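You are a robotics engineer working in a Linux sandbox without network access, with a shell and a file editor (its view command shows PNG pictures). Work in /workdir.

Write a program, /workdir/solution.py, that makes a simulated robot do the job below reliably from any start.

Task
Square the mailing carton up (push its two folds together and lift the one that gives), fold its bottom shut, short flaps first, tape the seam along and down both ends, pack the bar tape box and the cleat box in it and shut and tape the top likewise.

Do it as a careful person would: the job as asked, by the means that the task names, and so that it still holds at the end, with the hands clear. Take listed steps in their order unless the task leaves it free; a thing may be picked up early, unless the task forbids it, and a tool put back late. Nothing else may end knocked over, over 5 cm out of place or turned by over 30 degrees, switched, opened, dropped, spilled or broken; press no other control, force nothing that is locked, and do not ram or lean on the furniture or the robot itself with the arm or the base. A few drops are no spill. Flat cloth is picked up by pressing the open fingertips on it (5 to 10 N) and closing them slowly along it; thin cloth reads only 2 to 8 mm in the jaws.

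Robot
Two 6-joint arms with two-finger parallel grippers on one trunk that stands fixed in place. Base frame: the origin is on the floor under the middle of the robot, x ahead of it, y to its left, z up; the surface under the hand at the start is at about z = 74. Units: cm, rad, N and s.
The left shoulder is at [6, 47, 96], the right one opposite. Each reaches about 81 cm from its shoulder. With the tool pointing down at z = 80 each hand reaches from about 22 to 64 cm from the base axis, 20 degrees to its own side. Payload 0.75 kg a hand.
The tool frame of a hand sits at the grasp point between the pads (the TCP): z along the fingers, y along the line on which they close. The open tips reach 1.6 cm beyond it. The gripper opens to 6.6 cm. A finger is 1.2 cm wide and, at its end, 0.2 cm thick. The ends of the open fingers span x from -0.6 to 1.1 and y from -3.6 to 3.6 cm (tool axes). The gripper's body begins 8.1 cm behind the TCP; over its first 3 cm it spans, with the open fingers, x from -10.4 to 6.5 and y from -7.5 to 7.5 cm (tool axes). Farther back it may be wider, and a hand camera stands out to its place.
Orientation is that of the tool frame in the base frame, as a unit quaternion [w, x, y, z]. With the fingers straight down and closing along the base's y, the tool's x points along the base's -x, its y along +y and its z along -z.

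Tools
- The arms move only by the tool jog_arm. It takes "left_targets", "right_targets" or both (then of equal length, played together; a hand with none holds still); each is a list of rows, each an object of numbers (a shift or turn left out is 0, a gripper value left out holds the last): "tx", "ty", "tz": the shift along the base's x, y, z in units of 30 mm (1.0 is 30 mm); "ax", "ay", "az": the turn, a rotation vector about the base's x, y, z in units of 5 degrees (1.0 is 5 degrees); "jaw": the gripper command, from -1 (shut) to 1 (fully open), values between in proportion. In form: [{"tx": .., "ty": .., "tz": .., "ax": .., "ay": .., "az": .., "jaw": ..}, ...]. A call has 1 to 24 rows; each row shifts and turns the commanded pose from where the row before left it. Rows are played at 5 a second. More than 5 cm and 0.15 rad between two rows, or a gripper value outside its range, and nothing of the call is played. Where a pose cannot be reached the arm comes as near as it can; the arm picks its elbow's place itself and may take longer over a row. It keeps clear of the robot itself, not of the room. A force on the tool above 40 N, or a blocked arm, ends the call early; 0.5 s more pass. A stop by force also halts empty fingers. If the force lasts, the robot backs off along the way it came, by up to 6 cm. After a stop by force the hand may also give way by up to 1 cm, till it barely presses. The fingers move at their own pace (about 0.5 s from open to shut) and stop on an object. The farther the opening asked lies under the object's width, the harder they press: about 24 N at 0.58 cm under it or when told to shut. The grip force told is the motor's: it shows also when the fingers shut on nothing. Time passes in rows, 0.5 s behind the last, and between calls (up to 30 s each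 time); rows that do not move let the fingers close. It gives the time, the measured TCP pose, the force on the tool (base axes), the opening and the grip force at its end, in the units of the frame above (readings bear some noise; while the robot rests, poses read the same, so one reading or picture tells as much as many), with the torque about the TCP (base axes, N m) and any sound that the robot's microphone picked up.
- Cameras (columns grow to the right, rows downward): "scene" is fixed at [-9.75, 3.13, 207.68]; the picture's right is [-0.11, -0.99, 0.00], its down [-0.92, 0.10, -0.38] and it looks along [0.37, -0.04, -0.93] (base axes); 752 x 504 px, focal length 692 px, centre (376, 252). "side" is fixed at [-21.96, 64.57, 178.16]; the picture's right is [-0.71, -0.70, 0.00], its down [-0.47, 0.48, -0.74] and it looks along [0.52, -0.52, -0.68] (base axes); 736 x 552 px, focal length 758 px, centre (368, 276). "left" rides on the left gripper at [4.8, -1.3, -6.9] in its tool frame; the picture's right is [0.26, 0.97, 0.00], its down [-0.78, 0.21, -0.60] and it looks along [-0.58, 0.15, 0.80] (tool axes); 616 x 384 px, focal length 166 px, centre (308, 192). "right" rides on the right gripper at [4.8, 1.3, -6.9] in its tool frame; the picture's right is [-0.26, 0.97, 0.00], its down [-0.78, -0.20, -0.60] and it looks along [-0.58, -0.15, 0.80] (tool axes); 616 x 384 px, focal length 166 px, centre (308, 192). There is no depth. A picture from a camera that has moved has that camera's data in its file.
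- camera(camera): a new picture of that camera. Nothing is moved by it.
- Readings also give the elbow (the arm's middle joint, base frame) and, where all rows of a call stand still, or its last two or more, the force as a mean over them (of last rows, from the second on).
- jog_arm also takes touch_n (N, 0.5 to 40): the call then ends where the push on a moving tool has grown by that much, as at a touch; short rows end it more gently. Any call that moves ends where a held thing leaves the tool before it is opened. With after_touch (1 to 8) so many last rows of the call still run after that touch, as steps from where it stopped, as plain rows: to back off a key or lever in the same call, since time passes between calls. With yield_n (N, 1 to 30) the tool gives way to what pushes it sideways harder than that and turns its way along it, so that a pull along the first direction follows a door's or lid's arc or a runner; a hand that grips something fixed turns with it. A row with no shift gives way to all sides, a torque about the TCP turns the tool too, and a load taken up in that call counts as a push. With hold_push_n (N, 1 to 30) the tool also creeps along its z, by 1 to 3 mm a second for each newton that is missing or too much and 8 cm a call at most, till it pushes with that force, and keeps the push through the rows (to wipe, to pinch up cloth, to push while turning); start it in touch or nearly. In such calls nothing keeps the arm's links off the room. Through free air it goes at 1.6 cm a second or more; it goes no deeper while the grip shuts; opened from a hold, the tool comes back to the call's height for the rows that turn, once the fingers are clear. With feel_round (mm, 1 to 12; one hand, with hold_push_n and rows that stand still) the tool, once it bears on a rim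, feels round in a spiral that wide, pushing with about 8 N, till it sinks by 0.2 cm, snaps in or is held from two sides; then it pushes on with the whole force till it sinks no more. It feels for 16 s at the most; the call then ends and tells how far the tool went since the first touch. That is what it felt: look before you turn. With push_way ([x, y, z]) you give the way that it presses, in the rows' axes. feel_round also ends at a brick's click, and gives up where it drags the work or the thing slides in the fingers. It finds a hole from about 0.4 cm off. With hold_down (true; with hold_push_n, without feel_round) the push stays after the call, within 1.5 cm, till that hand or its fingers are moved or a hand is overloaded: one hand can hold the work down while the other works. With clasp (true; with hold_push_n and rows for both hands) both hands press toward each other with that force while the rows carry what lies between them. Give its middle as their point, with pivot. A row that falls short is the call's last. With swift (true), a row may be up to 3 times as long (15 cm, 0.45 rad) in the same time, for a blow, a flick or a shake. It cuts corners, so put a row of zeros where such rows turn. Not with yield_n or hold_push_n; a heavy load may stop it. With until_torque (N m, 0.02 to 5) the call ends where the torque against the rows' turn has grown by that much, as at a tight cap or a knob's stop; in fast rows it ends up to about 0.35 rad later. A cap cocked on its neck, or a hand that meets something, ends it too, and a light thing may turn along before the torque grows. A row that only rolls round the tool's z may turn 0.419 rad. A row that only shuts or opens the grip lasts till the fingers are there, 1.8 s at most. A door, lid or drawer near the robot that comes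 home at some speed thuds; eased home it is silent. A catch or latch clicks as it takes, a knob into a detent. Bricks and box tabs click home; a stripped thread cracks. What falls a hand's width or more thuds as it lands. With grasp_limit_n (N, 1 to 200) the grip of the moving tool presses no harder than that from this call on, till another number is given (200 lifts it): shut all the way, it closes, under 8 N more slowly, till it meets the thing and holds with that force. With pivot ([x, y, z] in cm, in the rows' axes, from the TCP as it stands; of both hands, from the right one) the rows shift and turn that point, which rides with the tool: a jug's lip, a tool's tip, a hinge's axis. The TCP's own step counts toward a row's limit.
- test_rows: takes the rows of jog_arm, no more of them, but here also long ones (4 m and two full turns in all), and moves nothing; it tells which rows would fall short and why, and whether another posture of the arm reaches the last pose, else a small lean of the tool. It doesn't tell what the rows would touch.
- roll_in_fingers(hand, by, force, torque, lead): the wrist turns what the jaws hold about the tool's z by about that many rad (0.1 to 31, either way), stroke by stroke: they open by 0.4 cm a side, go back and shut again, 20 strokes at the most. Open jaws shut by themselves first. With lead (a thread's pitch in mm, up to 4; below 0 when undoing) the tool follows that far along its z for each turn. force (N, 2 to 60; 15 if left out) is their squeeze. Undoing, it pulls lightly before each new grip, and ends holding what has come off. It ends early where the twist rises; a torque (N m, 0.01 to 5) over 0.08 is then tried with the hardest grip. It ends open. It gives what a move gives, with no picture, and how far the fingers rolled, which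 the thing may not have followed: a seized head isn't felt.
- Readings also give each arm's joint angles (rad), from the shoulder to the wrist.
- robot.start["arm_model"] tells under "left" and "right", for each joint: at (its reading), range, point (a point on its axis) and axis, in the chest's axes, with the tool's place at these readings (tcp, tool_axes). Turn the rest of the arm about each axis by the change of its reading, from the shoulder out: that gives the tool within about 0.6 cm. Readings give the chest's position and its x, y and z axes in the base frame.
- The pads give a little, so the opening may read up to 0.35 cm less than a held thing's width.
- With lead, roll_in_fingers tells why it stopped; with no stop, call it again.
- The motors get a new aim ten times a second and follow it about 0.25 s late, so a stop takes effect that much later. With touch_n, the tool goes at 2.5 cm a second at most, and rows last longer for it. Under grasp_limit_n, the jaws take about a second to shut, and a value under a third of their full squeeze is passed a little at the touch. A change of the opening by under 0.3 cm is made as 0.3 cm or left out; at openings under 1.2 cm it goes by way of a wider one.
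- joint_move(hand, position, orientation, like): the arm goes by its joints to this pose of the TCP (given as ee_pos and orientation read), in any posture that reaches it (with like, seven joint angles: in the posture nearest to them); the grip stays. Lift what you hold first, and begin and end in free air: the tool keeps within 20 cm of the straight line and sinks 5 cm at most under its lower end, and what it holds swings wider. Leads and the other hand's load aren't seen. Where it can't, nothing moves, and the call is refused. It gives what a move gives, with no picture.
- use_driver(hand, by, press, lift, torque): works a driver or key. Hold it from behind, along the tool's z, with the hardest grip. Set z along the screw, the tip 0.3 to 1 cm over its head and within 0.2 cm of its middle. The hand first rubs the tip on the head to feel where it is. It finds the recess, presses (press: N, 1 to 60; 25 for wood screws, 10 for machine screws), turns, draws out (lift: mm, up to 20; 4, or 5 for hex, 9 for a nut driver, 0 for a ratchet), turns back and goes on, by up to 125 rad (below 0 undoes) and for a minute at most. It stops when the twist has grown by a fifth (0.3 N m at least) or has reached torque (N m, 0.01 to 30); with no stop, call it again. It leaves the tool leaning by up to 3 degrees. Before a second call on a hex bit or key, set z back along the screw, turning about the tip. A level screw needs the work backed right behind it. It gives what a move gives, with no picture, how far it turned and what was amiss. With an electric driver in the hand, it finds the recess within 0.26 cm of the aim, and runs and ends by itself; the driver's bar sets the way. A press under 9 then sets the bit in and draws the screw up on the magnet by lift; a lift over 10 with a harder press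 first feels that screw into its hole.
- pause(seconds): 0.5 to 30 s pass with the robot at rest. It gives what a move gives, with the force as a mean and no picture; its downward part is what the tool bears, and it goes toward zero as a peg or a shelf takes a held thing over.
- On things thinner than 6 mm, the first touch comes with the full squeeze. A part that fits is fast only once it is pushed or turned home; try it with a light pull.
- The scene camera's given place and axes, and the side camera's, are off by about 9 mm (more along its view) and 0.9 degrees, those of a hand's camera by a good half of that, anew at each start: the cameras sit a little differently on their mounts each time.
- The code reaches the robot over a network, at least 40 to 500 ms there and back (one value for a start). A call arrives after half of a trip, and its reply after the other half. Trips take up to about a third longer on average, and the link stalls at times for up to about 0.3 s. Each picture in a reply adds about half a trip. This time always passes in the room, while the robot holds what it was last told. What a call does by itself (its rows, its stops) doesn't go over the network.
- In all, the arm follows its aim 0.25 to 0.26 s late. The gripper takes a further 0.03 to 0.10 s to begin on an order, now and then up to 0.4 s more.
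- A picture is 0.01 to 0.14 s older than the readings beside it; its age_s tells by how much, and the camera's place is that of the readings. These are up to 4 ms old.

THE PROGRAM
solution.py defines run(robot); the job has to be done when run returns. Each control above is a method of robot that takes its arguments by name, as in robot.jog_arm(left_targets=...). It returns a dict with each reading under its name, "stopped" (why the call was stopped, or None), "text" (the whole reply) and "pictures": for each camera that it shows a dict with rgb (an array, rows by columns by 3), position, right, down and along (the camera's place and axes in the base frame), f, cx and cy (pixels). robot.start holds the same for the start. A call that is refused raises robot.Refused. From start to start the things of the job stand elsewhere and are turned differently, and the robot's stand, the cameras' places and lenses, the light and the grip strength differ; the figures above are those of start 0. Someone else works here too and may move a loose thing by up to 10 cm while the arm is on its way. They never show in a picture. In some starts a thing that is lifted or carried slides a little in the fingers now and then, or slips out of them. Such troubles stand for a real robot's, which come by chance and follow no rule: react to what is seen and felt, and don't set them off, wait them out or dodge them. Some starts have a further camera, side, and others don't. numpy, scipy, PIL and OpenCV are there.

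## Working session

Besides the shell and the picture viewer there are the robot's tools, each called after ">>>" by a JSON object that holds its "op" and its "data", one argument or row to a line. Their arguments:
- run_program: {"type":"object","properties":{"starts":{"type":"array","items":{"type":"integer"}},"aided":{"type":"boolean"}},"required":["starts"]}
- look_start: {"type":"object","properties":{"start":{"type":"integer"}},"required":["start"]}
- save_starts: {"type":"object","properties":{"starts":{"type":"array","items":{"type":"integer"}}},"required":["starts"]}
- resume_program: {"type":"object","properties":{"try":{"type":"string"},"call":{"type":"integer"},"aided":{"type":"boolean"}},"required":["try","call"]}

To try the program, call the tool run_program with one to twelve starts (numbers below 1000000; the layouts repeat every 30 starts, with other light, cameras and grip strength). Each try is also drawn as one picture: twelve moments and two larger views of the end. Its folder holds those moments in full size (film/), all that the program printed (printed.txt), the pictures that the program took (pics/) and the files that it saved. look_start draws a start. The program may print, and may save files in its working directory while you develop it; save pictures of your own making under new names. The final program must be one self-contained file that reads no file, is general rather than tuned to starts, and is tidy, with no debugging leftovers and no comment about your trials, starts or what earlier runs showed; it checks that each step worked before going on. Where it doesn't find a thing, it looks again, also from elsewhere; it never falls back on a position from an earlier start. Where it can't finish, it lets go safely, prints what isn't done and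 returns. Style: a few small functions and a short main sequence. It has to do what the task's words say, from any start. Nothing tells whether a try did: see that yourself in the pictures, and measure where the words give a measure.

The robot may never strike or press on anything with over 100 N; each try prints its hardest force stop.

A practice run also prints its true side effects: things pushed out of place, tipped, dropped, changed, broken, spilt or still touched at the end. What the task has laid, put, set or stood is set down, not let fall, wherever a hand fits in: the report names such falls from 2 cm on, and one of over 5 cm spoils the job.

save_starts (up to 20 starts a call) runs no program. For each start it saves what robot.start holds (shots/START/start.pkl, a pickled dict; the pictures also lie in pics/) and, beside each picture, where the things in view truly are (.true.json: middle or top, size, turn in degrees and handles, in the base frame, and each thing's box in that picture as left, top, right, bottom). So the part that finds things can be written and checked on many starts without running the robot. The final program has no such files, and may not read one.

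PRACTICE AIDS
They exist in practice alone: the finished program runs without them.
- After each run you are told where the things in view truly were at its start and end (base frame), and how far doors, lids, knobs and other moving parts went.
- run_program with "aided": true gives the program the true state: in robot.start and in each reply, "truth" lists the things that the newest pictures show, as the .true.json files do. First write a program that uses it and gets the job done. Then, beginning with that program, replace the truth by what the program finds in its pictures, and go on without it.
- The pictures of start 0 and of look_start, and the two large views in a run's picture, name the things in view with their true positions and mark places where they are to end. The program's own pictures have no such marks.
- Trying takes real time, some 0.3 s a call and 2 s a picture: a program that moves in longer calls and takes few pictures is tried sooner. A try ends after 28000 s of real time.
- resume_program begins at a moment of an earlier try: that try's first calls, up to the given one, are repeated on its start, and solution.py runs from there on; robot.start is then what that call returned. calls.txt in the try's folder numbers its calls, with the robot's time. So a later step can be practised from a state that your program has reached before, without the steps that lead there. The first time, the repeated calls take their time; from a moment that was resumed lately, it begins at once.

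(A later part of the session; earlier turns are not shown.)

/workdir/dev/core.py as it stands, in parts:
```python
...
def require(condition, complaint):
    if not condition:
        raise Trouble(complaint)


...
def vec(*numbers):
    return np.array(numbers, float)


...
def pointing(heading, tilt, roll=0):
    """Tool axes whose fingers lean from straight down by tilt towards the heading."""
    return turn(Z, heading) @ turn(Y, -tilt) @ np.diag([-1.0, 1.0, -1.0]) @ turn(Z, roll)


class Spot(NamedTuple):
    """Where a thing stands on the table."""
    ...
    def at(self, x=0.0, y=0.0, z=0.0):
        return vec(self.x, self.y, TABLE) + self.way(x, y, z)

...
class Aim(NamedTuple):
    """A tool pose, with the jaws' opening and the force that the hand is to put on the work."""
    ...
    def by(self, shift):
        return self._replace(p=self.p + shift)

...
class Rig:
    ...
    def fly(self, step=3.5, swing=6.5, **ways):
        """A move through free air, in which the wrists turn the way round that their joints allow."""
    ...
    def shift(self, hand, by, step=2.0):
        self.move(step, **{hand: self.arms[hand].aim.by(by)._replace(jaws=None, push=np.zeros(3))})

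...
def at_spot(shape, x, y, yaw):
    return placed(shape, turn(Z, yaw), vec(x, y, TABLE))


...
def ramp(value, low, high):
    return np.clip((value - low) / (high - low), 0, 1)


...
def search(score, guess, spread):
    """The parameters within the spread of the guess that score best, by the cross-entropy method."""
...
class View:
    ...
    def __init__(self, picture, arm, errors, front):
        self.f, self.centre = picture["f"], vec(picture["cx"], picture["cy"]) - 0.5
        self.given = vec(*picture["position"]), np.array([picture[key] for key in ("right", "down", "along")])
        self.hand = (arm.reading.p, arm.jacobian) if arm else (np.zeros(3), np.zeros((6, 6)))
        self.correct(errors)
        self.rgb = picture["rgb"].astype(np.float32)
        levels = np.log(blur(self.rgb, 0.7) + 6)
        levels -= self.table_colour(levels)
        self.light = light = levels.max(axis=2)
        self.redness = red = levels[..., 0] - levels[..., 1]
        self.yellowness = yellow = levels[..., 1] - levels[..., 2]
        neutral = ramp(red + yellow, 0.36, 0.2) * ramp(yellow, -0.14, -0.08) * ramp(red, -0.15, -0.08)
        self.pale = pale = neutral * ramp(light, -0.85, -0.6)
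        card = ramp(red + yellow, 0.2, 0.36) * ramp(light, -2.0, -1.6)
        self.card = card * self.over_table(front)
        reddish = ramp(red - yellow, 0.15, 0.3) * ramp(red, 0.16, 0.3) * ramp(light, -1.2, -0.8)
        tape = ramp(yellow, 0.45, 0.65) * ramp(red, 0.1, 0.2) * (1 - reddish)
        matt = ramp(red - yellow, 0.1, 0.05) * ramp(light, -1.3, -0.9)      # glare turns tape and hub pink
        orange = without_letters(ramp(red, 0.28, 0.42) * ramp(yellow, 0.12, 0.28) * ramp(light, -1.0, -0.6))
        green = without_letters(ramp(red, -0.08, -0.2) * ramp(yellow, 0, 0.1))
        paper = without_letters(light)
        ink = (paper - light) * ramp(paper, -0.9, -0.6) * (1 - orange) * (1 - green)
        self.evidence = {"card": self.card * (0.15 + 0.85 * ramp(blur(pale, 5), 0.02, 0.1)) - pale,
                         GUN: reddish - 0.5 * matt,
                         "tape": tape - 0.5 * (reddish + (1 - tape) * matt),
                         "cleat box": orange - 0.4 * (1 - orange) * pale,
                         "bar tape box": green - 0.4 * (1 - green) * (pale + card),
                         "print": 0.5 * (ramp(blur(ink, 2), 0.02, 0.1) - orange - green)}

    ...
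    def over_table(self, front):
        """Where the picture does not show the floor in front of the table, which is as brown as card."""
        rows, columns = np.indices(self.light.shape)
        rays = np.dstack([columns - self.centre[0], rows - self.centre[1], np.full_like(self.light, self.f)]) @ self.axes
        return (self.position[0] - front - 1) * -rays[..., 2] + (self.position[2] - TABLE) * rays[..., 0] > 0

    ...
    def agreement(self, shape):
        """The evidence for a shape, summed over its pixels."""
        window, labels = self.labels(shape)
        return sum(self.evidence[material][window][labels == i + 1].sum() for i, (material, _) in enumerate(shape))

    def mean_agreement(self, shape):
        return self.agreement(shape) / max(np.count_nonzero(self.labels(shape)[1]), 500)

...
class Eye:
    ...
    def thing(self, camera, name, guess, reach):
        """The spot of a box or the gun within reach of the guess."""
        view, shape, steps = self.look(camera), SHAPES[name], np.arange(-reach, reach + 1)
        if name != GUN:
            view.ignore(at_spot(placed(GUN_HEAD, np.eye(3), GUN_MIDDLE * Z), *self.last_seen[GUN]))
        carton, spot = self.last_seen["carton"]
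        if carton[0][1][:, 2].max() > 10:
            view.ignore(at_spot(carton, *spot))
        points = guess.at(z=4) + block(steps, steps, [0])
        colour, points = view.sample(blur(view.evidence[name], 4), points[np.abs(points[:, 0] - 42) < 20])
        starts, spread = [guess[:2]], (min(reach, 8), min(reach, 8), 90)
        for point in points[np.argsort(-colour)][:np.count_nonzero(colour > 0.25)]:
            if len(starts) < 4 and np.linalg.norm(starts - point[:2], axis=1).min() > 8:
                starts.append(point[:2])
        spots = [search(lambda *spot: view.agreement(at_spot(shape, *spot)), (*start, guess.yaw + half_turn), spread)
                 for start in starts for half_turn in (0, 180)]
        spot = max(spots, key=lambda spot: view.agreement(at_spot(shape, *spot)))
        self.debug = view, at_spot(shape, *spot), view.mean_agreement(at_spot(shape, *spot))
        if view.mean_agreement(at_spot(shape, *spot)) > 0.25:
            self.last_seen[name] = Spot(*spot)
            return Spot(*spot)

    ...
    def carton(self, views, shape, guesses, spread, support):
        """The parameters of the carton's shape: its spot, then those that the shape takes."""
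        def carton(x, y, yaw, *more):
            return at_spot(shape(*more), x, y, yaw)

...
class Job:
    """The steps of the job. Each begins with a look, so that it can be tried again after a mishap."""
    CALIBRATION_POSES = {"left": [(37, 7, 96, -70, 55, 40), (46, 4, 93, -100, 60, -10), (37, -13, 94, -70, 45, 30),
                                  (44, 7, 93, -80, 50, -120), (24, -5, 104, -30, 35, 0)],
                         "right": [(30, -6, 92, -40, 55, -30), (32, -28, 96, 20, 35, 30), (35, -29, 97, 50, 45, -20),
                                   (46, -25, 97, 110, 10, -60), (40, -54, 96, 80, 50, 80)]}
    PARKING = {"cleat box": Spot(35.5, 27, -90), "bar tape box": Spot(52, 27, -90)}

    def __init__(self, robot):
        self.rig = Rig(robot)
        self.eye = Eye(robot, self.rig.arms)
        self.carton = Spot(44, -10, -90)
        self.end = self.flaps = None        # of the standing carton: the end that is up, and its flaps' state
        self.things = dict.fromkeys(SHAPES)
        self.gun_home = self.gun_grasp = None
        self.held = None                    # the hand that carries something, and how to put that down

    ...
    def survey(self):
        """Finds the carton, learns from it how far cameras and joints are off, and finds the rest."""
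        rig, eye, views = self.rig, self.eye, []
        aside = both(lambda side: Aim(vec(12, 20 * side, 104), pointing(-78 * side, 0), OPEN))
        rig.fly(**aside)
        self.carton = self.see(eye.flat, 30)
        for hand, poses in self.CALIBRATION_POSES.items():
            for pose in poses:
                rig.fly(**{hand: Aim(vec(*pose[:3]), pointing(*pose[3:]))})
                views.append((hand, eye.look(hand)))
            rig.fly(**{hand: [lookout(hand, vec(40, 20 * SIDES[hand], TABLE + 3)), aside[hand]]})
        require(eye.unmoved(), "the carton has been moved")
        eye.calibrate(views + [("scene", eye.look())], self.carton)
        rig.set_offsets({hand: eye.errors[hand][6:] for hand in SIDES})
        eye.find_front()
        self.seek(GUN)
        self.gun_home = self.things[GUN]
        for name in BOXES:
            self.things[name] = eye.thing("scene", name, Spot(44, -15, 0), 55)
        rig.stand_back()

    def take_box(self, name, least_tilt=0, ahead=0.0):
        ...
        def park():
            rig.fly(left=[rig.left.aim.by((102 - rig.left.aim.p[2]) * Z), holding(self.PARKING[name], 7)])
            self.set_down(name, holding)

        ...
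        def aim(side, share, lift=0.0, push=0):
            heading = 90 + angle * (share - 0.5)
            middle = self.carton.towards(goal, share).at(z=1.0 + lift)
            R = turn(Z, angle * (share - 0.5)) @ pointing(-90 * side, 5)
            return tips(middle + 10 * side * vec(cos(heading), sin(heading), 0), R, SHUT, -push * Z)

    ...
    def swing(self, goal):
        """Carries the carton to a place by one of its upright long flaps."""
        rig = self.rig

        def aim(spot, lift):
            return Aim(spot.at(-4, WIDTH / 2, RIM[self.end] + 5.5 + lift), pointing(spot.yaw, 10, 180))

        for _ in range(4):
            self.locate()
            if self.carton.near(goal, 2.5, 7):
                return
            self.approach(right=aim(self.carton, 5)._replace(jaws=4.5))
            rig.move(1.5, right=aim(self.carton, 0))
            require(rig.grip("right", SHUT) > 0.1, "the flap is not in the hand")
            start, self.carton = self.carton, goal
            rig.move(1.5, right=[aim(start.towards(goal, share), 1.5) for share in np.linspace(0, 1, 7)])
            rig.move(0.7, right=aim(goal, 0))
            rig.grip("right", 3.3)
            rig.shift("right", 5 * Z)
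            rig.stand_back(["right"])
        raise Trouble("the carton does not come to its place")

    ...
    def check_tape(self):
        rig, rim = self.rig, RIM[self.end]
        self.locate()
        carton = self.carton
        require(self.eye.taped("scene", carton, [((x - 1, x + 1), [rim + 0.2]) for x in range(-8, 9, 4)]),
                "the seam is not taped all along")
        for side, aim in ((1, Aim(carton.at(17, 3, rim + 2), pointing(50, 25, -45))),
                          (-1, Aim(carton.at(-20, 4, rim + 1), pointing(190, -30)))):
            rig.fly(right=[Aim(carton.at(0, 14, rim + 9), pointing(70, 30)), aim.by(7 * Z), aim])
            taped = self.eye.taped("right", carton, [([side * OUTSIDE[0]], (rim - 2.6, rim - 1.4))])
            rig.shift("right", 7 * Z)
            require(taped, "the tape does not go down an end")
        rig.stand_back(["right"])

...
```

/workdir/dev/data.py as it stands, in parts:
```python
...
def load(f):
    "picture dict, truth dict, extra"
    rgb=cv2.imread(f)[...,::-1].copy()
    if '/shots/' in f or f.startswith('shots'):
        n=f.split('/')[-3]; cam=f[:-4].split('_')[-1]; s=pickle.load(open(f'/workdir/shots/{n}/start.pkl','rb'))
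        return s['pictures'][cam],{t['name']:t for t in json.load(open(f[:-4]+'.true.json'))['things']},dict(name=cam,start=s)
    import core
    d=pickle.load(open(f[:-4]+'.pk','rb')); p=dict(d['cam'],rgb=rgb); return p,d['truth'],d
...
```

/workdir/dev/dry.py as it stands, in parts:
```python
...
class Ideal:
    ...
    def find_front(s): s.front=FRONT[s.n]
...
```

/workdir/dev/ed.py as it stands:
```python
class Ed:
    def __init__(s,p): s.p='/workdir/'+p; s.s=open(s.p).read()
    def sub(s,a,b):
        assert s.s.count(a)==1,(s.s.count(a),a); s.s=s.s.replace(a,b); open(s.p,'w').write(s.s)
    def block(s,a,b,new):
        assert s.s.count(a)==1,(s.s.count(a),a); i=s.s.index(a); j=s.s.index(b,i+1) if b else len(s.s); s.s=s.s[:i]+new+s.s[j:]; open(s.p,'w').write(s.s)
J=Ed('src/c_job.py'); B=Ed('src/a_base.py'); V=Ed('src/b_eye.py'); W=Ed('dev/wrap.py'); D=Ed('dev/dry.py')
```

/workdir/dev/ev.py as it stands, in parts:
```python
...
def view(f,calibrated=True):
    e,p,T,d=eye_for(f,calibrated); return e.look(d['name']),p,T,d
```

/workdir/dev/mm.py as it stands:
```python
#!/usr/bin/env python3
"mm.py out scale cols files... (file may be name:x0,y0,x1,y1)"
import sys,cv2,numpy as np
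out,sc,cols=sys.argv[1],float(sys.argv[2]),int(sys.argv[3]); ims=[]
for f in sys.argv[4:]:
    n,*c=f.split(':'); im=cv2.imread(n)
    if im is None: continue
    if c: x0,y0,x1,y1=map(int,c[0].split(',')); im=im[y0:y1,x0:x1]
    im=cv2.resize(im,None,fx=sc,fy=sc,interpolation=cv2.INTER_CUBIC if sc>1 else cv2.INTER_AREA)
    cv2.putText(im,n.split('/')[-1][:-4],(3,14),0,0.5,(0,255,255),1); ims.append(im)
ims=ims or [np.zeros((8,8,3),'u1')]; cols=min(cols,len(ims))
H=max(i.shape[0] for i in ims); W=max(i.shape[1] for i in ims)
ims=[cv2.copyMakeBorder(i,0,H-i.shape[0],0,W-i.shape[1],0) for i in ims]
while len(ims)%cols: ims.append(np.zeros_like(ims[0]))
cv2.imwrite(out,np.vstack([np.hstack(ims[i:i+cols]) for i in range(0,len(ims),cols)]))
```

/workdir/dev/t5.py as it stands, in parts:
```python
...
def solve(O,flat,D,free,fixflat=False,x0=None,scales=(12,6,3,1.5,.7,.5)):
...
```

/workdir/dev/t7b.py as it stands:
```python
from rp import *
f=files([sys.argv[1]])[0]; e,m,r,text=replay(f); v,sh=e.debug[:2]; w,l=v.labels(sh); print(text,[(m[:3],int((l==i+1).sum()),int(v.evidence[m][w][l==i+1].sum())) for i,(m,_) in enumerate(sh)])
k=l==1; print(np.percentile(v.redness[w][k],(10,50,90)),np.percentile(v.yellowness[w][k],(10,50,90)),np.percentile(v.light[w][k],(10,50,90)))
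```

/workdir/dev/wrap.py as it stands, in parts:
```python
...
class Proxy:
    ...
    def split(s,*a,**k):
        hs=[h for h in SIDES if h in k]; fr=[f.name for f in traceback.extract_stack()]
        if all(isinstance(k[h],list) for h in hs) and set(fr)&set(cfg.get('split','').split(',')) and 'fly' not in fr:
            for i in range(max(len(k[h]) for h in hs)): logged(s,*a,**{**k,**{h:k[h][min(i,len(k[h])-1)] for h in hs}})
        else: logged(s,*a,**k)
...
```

View /workdir/m.png

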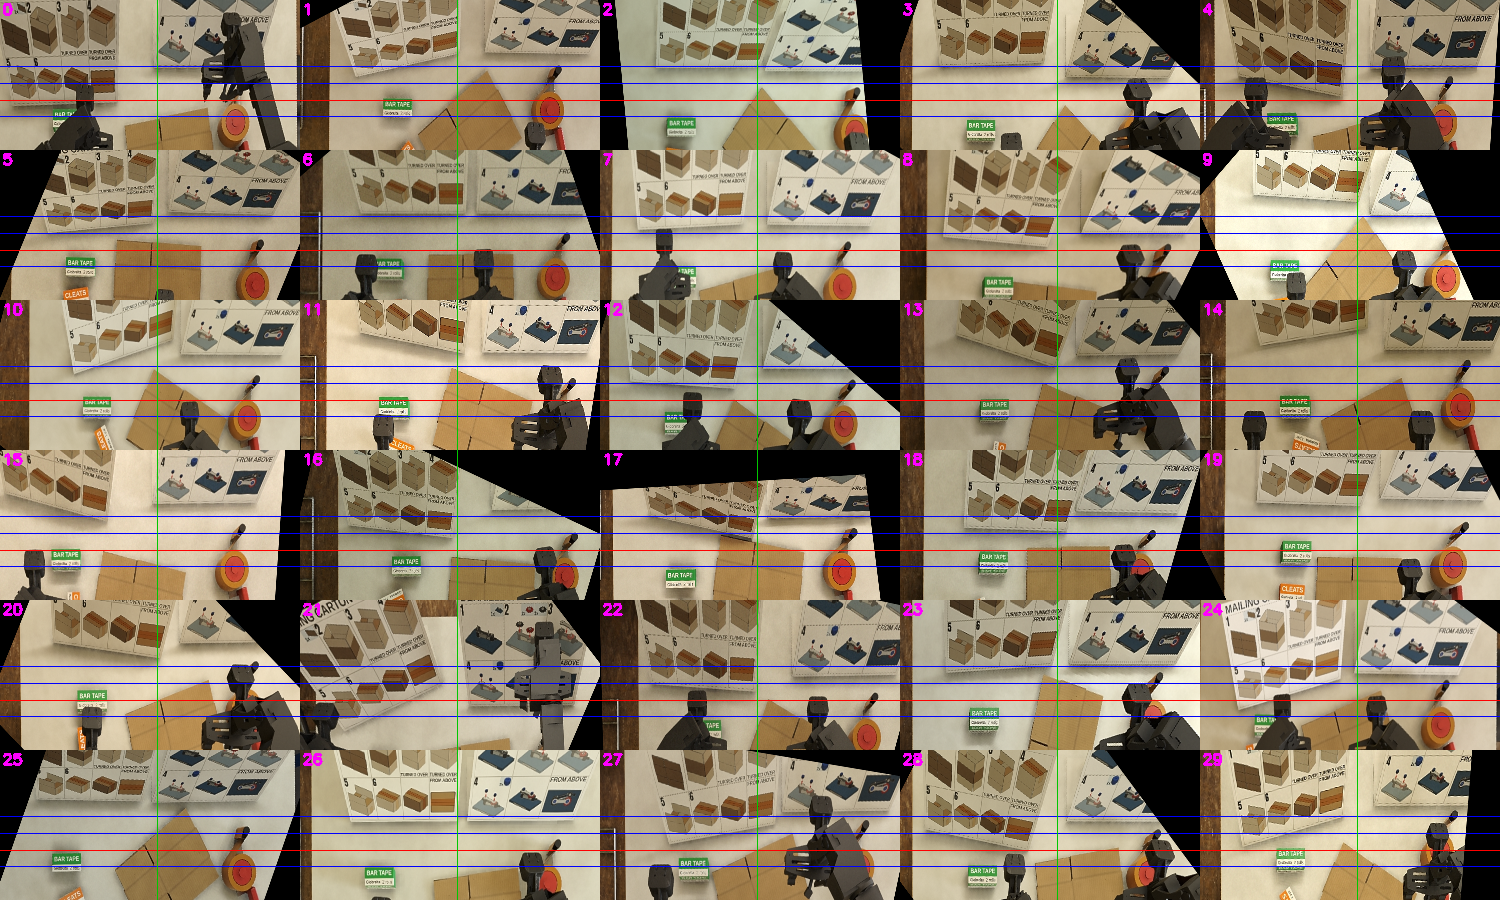

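```bash
cd /workdir && ls shots/21/pics shots/0/pics | grep png | tr '\n' ' '; python3 dev/mm.py m.png 1 2 shots/21/pics/000_scene.png $(ls shots/21/pics/000_side.png 2>/dev/null || echo shots/21/pics/000_left.png) shots/0/pics/000_scene.png shots/0/pics/000_side.png
```

```text
000_left.png 000_right.png 000_scene.png 000_side.png 000_left.png 000_right.png 000_scene.png 000_side.png 
```

View /workdir/m.png

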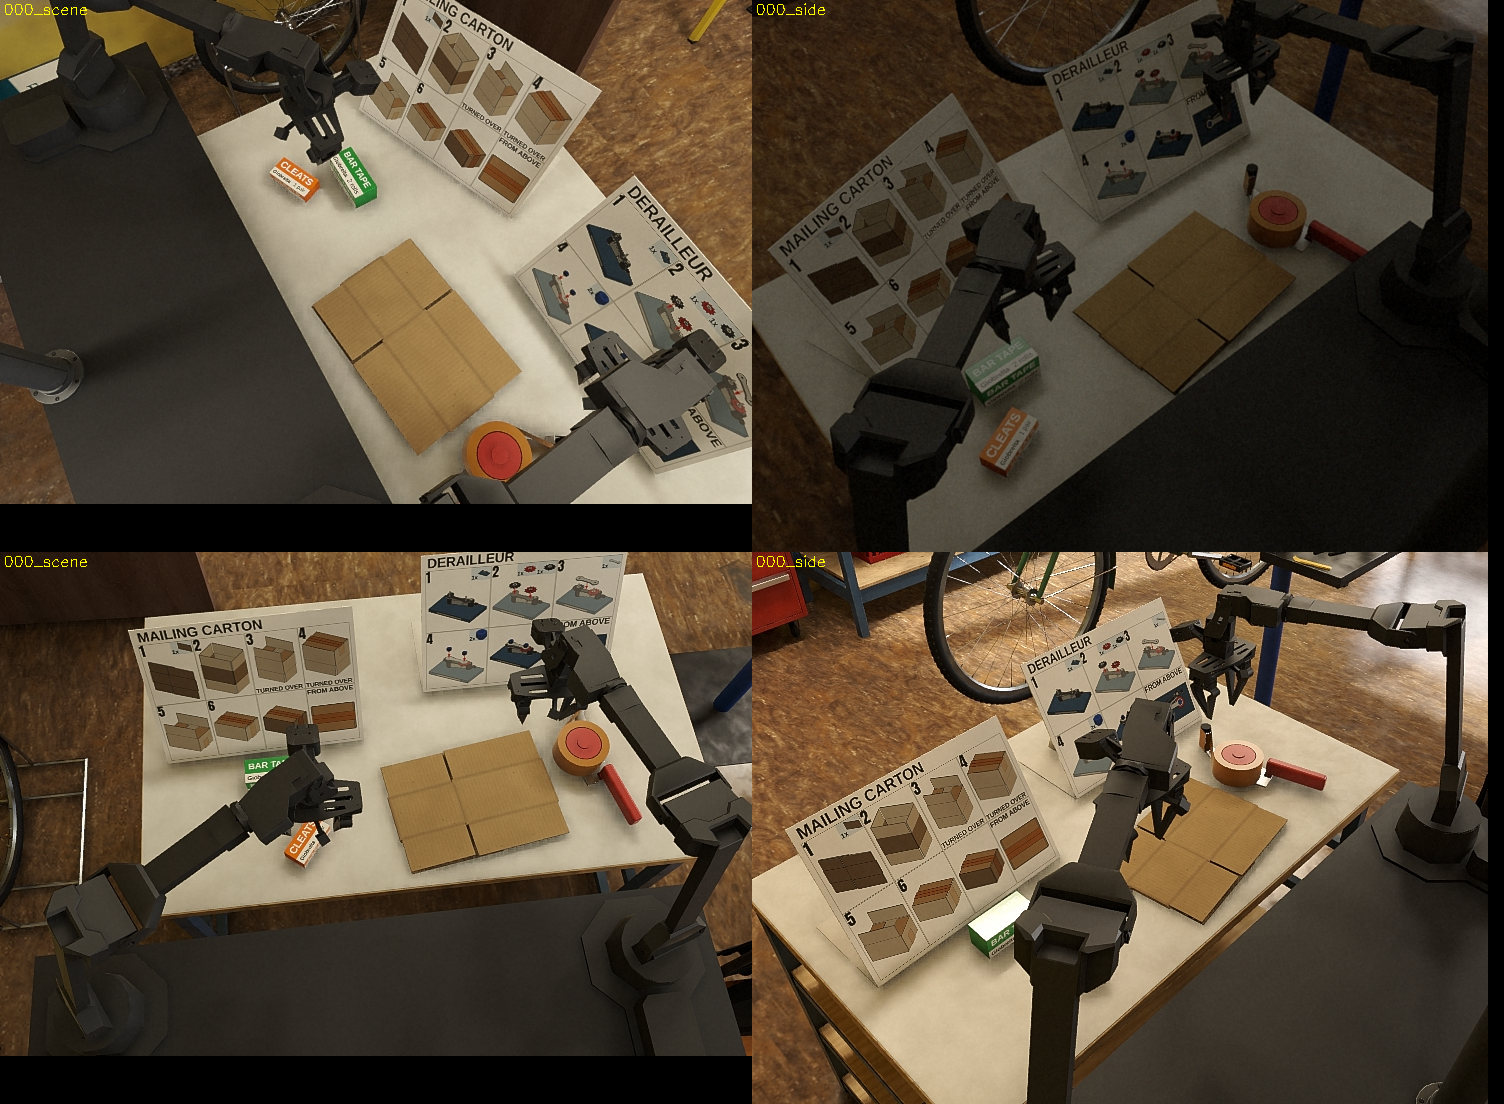

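```bash
cd /workdir && cat > dev/t9.py <<'E'
from rp import *
def tri(n,a,b):
    s=pickle.load(open(f'/workdir/shots/{n}/start.pkl','rb')); A=np.zeros((3,3)); B=np.zeros(3)
    for c,u in(('scene',a),('side',b)):
        p=s['pictures'][c]; d=vec(*p['right'])*(u[0]-p['cx'])+vec(*p['down'])*(u[1]-p['cy'])+vec(*p['along'])*p['f']; d/=np.linalg.norm(d); M=np.eye(3)-np.outer(d,d); A+=M; B+=M@p['position']
    return np.linalg.solve(A,B)
print(tri(21,(601,90),(198,95)),tri(21,(634,176),(292,73)),tri(21,(514,274),(346,222)))
print(tri(0,(129,77),(30,277)),tri(0,(167,212),(126,434)),tri(0,(352,55),(243,164)),tri(0,(363,190),(309,307)))
E
python3 dev/t9.py
```

```text
[80.03 -6.26 99.38] [ 73.64 -22.05 100.1 ] [ 59.05 -21.98  73.14]
[ 73.68  40.28 100.38] [57.24 39.92 76.18] [ 74.54  -1.48 100.09] [58.87 -1.53 74.52]
```

```bash
cd /workdir && PYTHONPATH=dev python3 - <<'E'
from ed import *
V.sub("""        card = ramp(red + yellow, 0.2, 0.36) * ramp(light, -2.0, -1.6)
        self.card = card * self.over_table(front)
""","""        card, table = ramp(red + yellow, 0.2, 0.36) * ramp(light, -2.0, -1.6), self.over_table(front)
        self.card = card * table
""")
V.sub("ramp(yellow, 0.12, 0.28) * ramp(light, -1.0, -0.6))","ramp(yellow, 0.12, 0.28) * ramp(light, -0.9, -0.5) * table)")
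V.sub("key=lambda spot: view.agreement(at_spot(shape, *spot)))","key=lambda spot: view.mean_agreement(at_spot(shape, *spot)))")
J.sub('''    PARKING = {"cleat box": Spot(35.5, 27, -90), "bar tape box": Spot(52, 27, -90)}
''','')
J.s=J.s.replace("self.PARKING","self.parking"); open(J.p,'w').write(J.s)
J.sub("self.gun_home = self.gun_grasp = None","self.gun_home = self.gun_grasp = self.parking = None")
J.sub("""        eye.find_front()
""","""        eye.find_front()
        self.parking = {"cleat box": Spot(35.5, 28, -90), "bar tape box": Spot(min(52, eye.front + 31), 28, -90)}
""")
J.sub("Aim(carton.at(17, 3, rim + 2), pointing(50, 25, -45))","Aim(carton.at(12, -2, rim + 6), pointing(10, 40, 15))")
J.sub("Aim(carton.at(-20, 4, rim + 1), pointing(190, -30))","Aim(carton.at(-15, 0, rim + 5), pointing(90, 45, -135))")
J.sub("""            rig.fly(right=[Aim(carton.at(0, 14, rim + 9), pointing(70, 30)), aim.by(7 * Z), aim])
""","""            rig.fly(right=[aim.by(5 * Z), aim])
""")
J.sub('''            rig.shift("right", 7 * Z)
            require(taped''','''            rig.shift("right", 5 * Z)
            require(taped''')
E
python3 dev/rp.py '106*/31*thing' | cut -c1-110; python3 dev/dry.py 1 9 21 13 | cut -c1-250; dev/prep tries=3
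```

```text
106/310_thing_left l cle q-0.00 NONE true(39.4,18.8,-90.0) 1.9s
106/312_thing_scene s cle q0.51 (39.4,18.5,-89.8) e(-0.1,-0.1,0.2) 5.8s
106/314_thing_left l cle q0.19 NONE true(39.5,18.6,-90.0) 3.0s
106/316_thing_left l cle q0.15 NONE true(39.5,18.6,-90.0) 2.9s
106/318_thing_left l cle q0.42 (39.5,18.3,-89.9) e(0.0,-0.3,0.1) 5.9s
1 done 262 2947 | 9 done 260 2946 | 21 done 273 3037 | 13 done 269 3039 | 
('lay_strip:1218', 'left') [1] [38.99 -6.53 79.46] [ 0.98  0.8   1.46  0.84  0.16 -0.93] 0.0 0.0
('pack_box:1299', 'left') [13] [43.67 -1.22 98.9 ] [ 1.03  1.    0.24 -0.39  1.68  0.98] 0.0 0.2
```

```bash
cd /workdir && python3 dev/t7b.py '106*/314'; python3 dev/t7b.py '106*/316'; python3 dev/t7b.py '106*/318'
```

```text
l cle q0.19 NONE true(39.5,18.6,-90.0) [('cle', 864, 117), ('pri', 865, 125), ('cle', 155, 80), ('cle', 309, 92), ('pri', 205, 46), ('cle', 0, 0), ('cle', 1, 0), ('pri', 0, 0)]
[0.09 0.24 0.4 ] [0.08 0.18 0.44] [-0.02  0.04  0.09]
l cle q0.15 NONE true(39.5,18.6,-90.0) [('cle', 854, 160), ('pri', 563, 71), ('cle', 4, 0), ('cle', 0, 0), ('pri', 0, 0), ('cle', 351, 34), ('cle', 12, 1), ('pri', 5, 0)]
[0.3  0.32 0.35] [0.34 0.39 0.45] [-0.77 -0.68 -0.61]
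l cle q0.42 (39.5,18.3,-89.9) e(0.0,-0.3,0.1) [('cle', 929, 748), ('pri', 924, 114), ('cle', 309, 176), ('cle', 257, 24), ('pri', 167, 12), ('cle', 1, 0), ('cle', 0, 0), ('pri', 0, 0)]
[0.12 0.4  0.55] [0.12 0.48 0.97] [-0.05 -0.    0.06]
```

>>> {"op": "run_program", "data": {
  "starts": [21,13],
  "aided": true
}}

```text
start 21: the program ran to its end; ended at 596 s after 287 calls; force stops 0; side effects: none; picture: runs/107_start21/film.png
truly, at the start (base frame, cm): mailing carton middle [34.7, -16.0, 74.2], turned -84.0 degrees; bar tape box middle [42.0, 12.0, 76.5], turned -90.0 degrees; mailing carton inside top [30.3, -16.4, 81.3], turned -84.0 degrees; cleat box middle [31.3, 18.2, 75.5], turned -67.0 degrees; derailleur leaflet middle [68.9, -43.0, 87.3], turned -90.0 degrees; red tape gun middle [33.2, -48.8, 76.9], turned 8.0 degrees; mailing carton right top flap middle [44.8, -32.0, 74.4], turned to -0.0 degrees (shut 90.0, open 0.0); mailing carton back top flap middle [44.9, -28.9, 75.1], turned to 0.0 degrees (shut 90.0, open 0.0); mailing carton back wall middle [36.3, -29.9, 75.1], turned to 178.0 degrees (shut 90.0, open 0.0); mailing carton left wall middle [34.4, -13.0, 74.8], turned to 2.0 degrees (shut 90.0, open 0.0); mailing carton left top flap middle [42.6, -12.1, 74.8], turned to 0.0 degrees (shut 90.0, open 0.0); mailing carton left bottom flap middle [26.2, -13.9, 74.8], turned to 0.0 degrees (shut 90.0, open 0.0); mailing carton back bottom flap middle [27.7, -30.8, 75.1], turned to 0.0 degrees (shut 90.0, open 0.0); mailing carton front top flap middle [43.3, -15.0, 74.2], turned to 0.0 degrees (shut 90.0, open 0.0); carton leaflet middle [68.2, 11.2, 87.3], turned -70.0 degrees; mailing carton front bottom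 flap middle [26.2, -16.9, 74.2], turned to 0.0 degrees (shut 90.0, open 0.0)
truly, at the end (base frame, cm): mailing carton middle [39.1, -26.4, 86.1], turned -2.0 degrees; bar tape box middle [49.0, 27.8, 76.5], turned -90.0 degrees; mailing carton inside top [39.4, -19.2, 90.6], turned -2.0 degrees; cleat box middle [35.7, 27.6, 75.5], turned -90.0 degrees; mailing carton front bottom flap middle [39.2, -23.5, 93.3], turned to 53.5 degrees (shut 90.0, open 0.0); mailing carton left bottom flap middle [33.1, -19.1, 90.7], turned to 91.8 degrees (shut 90.0, open 0.0); mailing carton left wall middle [29.6, -18.8, 86.1], turned to 87.2 degrees (shut 90.0, open 0.0); red tape gun middle [33.2, -48.8, 76.9], turned 8.0 degrees; mailing carton back bottom flap middle [40.2, -14.9, 93.3], turned to 53.4 degrees (shut 90.0, open 0.0); mailing carton right bottom flap middle [46.4, -19.3, 90.8], turned to 89.7 degrees (shut 90.0, open 0.0); mailing carton front top flap middle [39.1, -26.3, 77.5], turned to 2.0 degrees (shut 90.0, open 0.0); mailing carton left top flap middle [29.6, -18.8, 77.9], turned to 0.0 degrees (shut 90.0, open 0.0); mailing carton back wall middle [40.3, -12.1, 86.1], turned to 92.8 degrees (shut 90.0, open 0.0); mailing carton back top flap middle [40.3, -12.1, 77.5], turned to 0.2 degrees (shut 90.0, open 0.0); derailleur leaflet middle [68.9, -43.0, 87.3], turned -90.0 degrees
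truly, parts that move: mailing carton right top flap turns from 90 (shut) to 0 (open) degrees: -0 at the start, -0 to -0 on the way, -0 at the end; mailing carton back top flap turns from 90 (shut) to 0 (open) degrees: 0 at the start, -1.7 to 1.7 on the way, 0.2 at the end; mailing carton back wall turns from 90 (shut) to 0 (open) degrees: 178 at the start, 45 to 178 on the way, 92.8 at the end; mailing carton left wall turns from 90 (shut) to 0 (open) degrees: 2 at the start, 2 to 135 on the way, 87.2 at the end; mailing carton left top flap turns from 90 (shut) to 0 (open) degrees: 0 at the start, 0 to 0 on the way, 0 at the end; mailing carton left bottom flap turns from 90 (shut) to 0 (open) degrees: 0 at the start, 0 to 157.1 on the way, 91.8 at the end; mailing carton back bottom flap turns from 90 (shut) to 0 (open) degrees: 0 at the start, -3.4 to 90.6 on the way, 53.4 at the end; mailing carton front top flap turns from 90 (shut) to 0 (open) degrees: 0 at the start, 0 to 7 on the way, 2 at the end

start 13: the program ran to its end; ended at 601 s after 263 calls; force stops 1, the hardest at 40 N; side effects: none; picture: runs/107_start13/film.png
truly, at the start (base frame, cm): mailing carton middle [51.6, -18.6, 74.2], turned -109.0 degrees; bar tape box middle [57.0, 7.0, 76.5], turned -90.0 degrees; mailing carton inside top [47.3, -17.2, 81.3], turned -109.0 degrees; cleat box middle [42.8, 5.5, 75.5], turned 169.0 degrees; mailing carton back bottom flap middle [38.9, -29.1, 75.1], turned to 0.0 degrees (shut 90.0, open 0.0); mailing carton back wall middle [47.1, -31.9, 75.1], turned to 178.0 degrees (shut 90.0, open 0.0); mailing carton front bottom flap middle [43.4, -15.9, 74.2], turned to 0.0 degrees (shut 90.0, open 0.0); mailing carton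 left bottom flap middle [44.7, -13.2, 74.8], turned to 0.0 degrees (shut 90.0, open 0.0); mailing carton left wall middle [52.5, -15.8, 74.8], turned to 2.0 degrees (shut 90.0, open 0.0); mailing carton back top flap middle [55.3, -34.7, 75.1], turned to 0.0 degrees (shut 90.0, open 0.0); mailing carton front top flap middle [59.7, -21.4, 74.2], turned to 0.0 degrees (shut 90.0, open 0.0); mailing carton left top flap middle [60.3, -18.4, 74.8], turned to 0.0 degrees (shut 90.0, open 0.0); red tape gun middle [52.4, -57.2, 76.9], turned 11.0 degrees
truly, at the end (base frame, cm): mailing carton middle [36.0, -23.5, 86.1], turned -16.0 degrees; bar tape box middle [52.0, 27.4, 76.5], turned -90.0 degrees; mailing carton inside top [38.0, -16.6, 90.6], turned -16.0 degrees; cleat box middle [35.4, 28.0, 75.5], turned 89.0 degrees; mailing carton front bottom flap middle [36.8, -20.7, 93.3], turned to 53.7 degrees (shut 90.0, open 0.0); mailing carton left bottom flap middle [31.8, -15.1, 90.7], turned to 91.9 degrees (shut 90.0, open 0.0); mailing carton right bottom flap middle [44.7, -18.3, 90.7], turned to 91.8 degrees (shut 90.0, open 0.0); mailing carton back bottom flap middle [39.7, -12.6, 93.3], turned to 53.4 degrees (shut 90.0, open 0.0); mailing carton front top flap middle [36.0, -23.5, 77.5], turned to 0.5 degrees (shut 90.0, open 0.0); mailing carton left wall middle [28.5, -13.9, 86.1], turned to 87.2 degrees (shut 90.0, open 0.0); mailing carton left top flap middle [28.5, -13.9, 77.9], turned to -0.0 degrees (shut 90.0, open 0.0); mailing carton back wall middle [40.5, -9.9, 86.1], turned to 92.8 degrees (shut 90.0, open 0.0); red tape gun middle [52.4, -57.2, 76.9], turned 11.0 degrees; mailing carton back top flap middle [40.5, -9.9, 77.5], turned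 to 1.5 degrees (shut 90.0, open 0.0)
truly, parts that move: mailing carton back bottom flap turns from 90 (shut) to 0 (open) degrees: 0 at the start, -3.4 to 90.7 on the way, 53.4 at the end; mailing carton back wall turns from 90 (shut) to 0 (open) degrees: 178 at the start, 45 to 178 on the way, 92.8 at the end; mailing carton front bottom flap turns from 90 (shut) to 0 (open) degrees: 0 at the start, -1.8 to 91.1 on the way, 53.7 at the end; mailing carton left bottom flap turns from 90 (shut) to 0 (open) degrees: 0 at the start, 0 to 155.4 on the way, 91.9 at the end; mailing carton left wall turns from 90 (shut) to 0 (open) degrees: 2 at the start, 2 to 135 on the way, 87.2 at the end; mailing carton back top flap turns from 90 (shut) to 0 (open) degrees: 0 at the start, -1.9 to 2.2 on the way, 1.5 at the end; mailing carton front top flap turns from 90 (shut) to 0 (open) degrees: 0 at the start, 0 to 6.4 on the way, 0.5 at the end; mailing carton left top flap turns from 90 (shut) to 0 (open) degrees: 0 at the start, 0 to 0 on the way, -0 at the end
```

```bash
cd /workdir && cat > dev/sum <<'E'
#!/usr/bin/env python3
"compact log: sum [-a] RUN...; without -a only the lines that deserve a look"
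import sys,re,glob
for a in [a for a in sys.argv[1:] if a[0]!='-']:
  for f in sorted(glob.glob(f'/workdir/runs/{a}*/log.txt')):
    print('#####',f.split('/')[-2]); out=''
    for l in open(f):
        l=l.rstrip(); w=l.split(); keep='-a' in sys.argv
        if l.startswith('=='): out+=f'\n{w[1]}@{w[2]}:'; continue
        if len(w)>1 and w[0].isdigit():
            e=re.search(r' e\(([^)]*)\)',l); q=re.search(r' q(-?[\d.]+)',l); m=w[1]
            if e: e=[float(x) for x in e.group(1).split(',')]; keep|=max(abs(e[0]),abs(e[1]))>0.95 or abs(e[2])>(4 if m!='held_gun' else 1)
            if q: keep|=float(q.group(1))<(0.35 if m=='thing' else 0.42)
            keep|='NONE' in l or 'False' in l and m!='covered' or m in('calibrate','lying')
            if m=='lying' and 'NONE' not in l: l=' '.join([w[0],'ly',w[2],w[3],w[5]]+[w[4]]*(max(map(abs,e[:2]))>.95))
            if m=='calibrate': l=' '.join(['cal',w[2]])
            if not keep:
                if m=='taped': out+=' tp'+min(w[3].split(','),key=float)
                elif m=='covered': out+=' cov'+w[3]
                elif m=='seam_shut': v=[float(x) for x in w[3].split(',')]; out+=' seam%.2f'%(max(v)-min(v))
                elif m=='flat': out+=' fl'+w[3]
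                elif m=='standing': t=' '.join(w[5:7]); out+='' if out.endswith(t) else ' '+t
                elif m=='held_gun': out+=' b'+w[3].split(',')[-1][:-3]
                continue
        out+=' | '+l.strip()[:150]
    print(out.strip())
E
chmod +x dev/sum; dev/sum 107
```

```text
##### 107_start13
survey@0: | 2 flat q0.89 (48.8,-24.0,-108.4) e(-0.5,1.2,0.6) | cal 0.75,0.75,0.86,0.65,0.73,0.85,0.88,0.84,0.84,0.73,0.70 | 31 thing r tap q0.78 (33.1,-63.6,187.3) e(-19.3,-6.4,176.3)
clear@34:
square@71: | 72 ly q1.38 (52.0,-18.4,-108.5) a-3/2 fl(49.8,-25.1,-108.5) fl(38.3,-4.0,-110.0) fl(39.1,-3.8,-92.4) fl(47.2,-9.4,-91.9) | 124 ly q1.53 (48.6,-2.8,-94.6) a8/13 | STOP 136 stopped in row 24 (right hand): the force on the tool passed its limit at 40 N (the readings are fro | TROUBLE 136 [('square_up', 1005), ('push_folds', 994), ('move', 270), ('play', 286)] | square: stopped in row 24 (right hand): the force on the tool passed its limit at 40 N (the readings are from after the stop); the commanded pose is n | 145 ly q1.48 (51.1,-1.8,-95.1) a22/27 | 162 ly q1.25 (51.9,-5.2,-94.3) a90/89
stand@162: | 163 ly q1.26 (51.9,-5.2,-94.3) a90/89 w87 1,1,0,-0
short1@174: w87 1,1,0,-0 | STOP 179 stopped in row 4 (left hand): the held thing left the tool; the commanded pose is now the measured o w89 91,92,-0,-0 cov-0.31,-0.37
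tape1@185: w89 91,92,-0,-0 w87 91,92,-1,-0 seam0.60 w88 106,97,91,91 | 208 thing r tap q0.43 (51.1,-57.3,371.5) e(-1.3,-0.1,0.5) | 212 thing r tap q0.96 (53.4,-56.9,372.0) e(1.0,0.3,1.0) | 215 thing r tap q0.97 (60.0,-56.8,501.8) e(7.6,0.4,130.8) | TROUBLE 216 [('shut_and_tape', 1243), ('take_gun', 1130), ('grasp_gun', 1122), ('reach_for', 817)] | tape1: a place is out of the arm's reach | 226 standing q0.41 (38.7,-17.1,166.9) e(0.0,0.5,-2.1) w88 91,92,54,53 seam0.60 w88 97,92,91,90 | TROUBLE 236 [('shut_and_tape', 1243), ('take_gun', 1130), ('grasp_gun', 1122), ('reach_for', 817)] | tape1: a place is out of the arm's reach | 245 standing q0.41 (38.6,-16.7,165.2) e(0.1,0.5,-1.8) w87 92,92,54,53 seam0.55 w87 97,92,91,90 | TROUBLE 255 [('shut_and_tape', 1243), ('take_gun', 1130), ('grasp_gun', 1122), ('reach_for', 817)] | tape1: a place is out of the arm's reach | GIVE UP | end 263 real 713
##### 107_start21
survey@0: | 2 flat q1.17 (34.2,-23.4,-83.7) e(-1.2,-0.4,0.3) | cal 0.85,0.83,0.89,0.64,0.81,0.83,0.93,0.94,0.88,0.79,0.80 | 31 thing r tap q0.88 (16.6,-54.5,188.3) e(-16.6,-5.7,-179.7)
clear@34: | TROUBLE 52 [('clear_table', 894), ('set_down', 882), ('touch', 319)] | clear: the hand finds nothing where it feels
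square@93: | 94 ly q1.12 (34.7,-15.7,-83.5) a-2/2 fl(35.4,-22.6,-83.4) fl(44.9,-9.0,-83.6) | 137 ly q1.46 (44.9,-2.0,-86.2) a11/13 | 154 ly q1.41 (46.3,-3.3,-85.0) a85/86
stand@154: | 155 ly q1.42 (46.3,-3.2,-85.1) a85/86 w86 1,1,0,-1
short1@166: w86 1,1,0,-1 w88 92,89,-2,-2 cov-0.25,-0.29
tape1@177: w88 92,89,-2,-2 w87 92,89,-1,-1 seam0.89 | 198 standing q0.68 (39.3,-16.8,173.0) e(-0.2,1.1,-1.0) w88 99,95,91,91 | 204 thing r tap q0.96 (38.6,-43.8,589.6) e(5.4,5.0,-138.4) | 208 thing r tap q0.98 (35.3,-50.3,772.1) e(2.1,-1.5,44.1) | 212 thing r tap q0.80 (36.5,-43.4,985.1) e(3.3,5.4,-102.9) | TROUBLE 213 [('shut_and_tape', 1243), ('take_gun', 1130), ('grasp_gun', 1122), ('reach_for', 824)] | tape1: the tape gun does not stay in its place w88 92,89,54,53 seam0.86 | 233 standing q0.71 (39.5,-16.9,173.7) e(-0.3,1.0,-0.3) w87 94,91,90,90 | 235 thing r tap q0.77 (33.2,-47.2,1066.9) e(-0.0,1.6,-21.1) | 238 thing r tap q0.97 (40.4,-45.9,1265.1) e(7.2,2.9,177.1) | 242 thing r tap q0.97 (33.2,-47.2,1429.0) e(-0.0,1.6,-19.0) | 246 thing r tap q0.98 (40.2,-48.7,1579.4) e(7.0,0.1,131.4) | TROUBLE 247 [('shut_and_tape', 1243), ('take_gun', 1130), ('grasp_gun', 1122), ('reach_for', 824)] | tape1: the tape gun does not stay in its place w87 92,89,54,53 seam0.89 w87 94,91,90,90 | 267 thing r tap q0.97 (38.8,-43.9,1662.8) e(5.6,4.9,-145.2) | 270 thing r tap q0.97 (35.0,-50.2,1846.0) e(1.8,-1.4,38.0) | 274 thing r tap q0.81 (38.6,-43.8,2029.7) e(5.4,5.0,-138.3) | 278 thing r tap q0.98 (37.4,-50.6,2244.6) e(4.2,-1.8,76.6) | TROUBLE 279 [('shut_and_tape', 1243), ('take_gun', 1130), ('grasp_gun', 1122), ('reach_for', 824)] | tape1: the tape gun does not stay in its place | GIVE UP | end 287 real 780
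```

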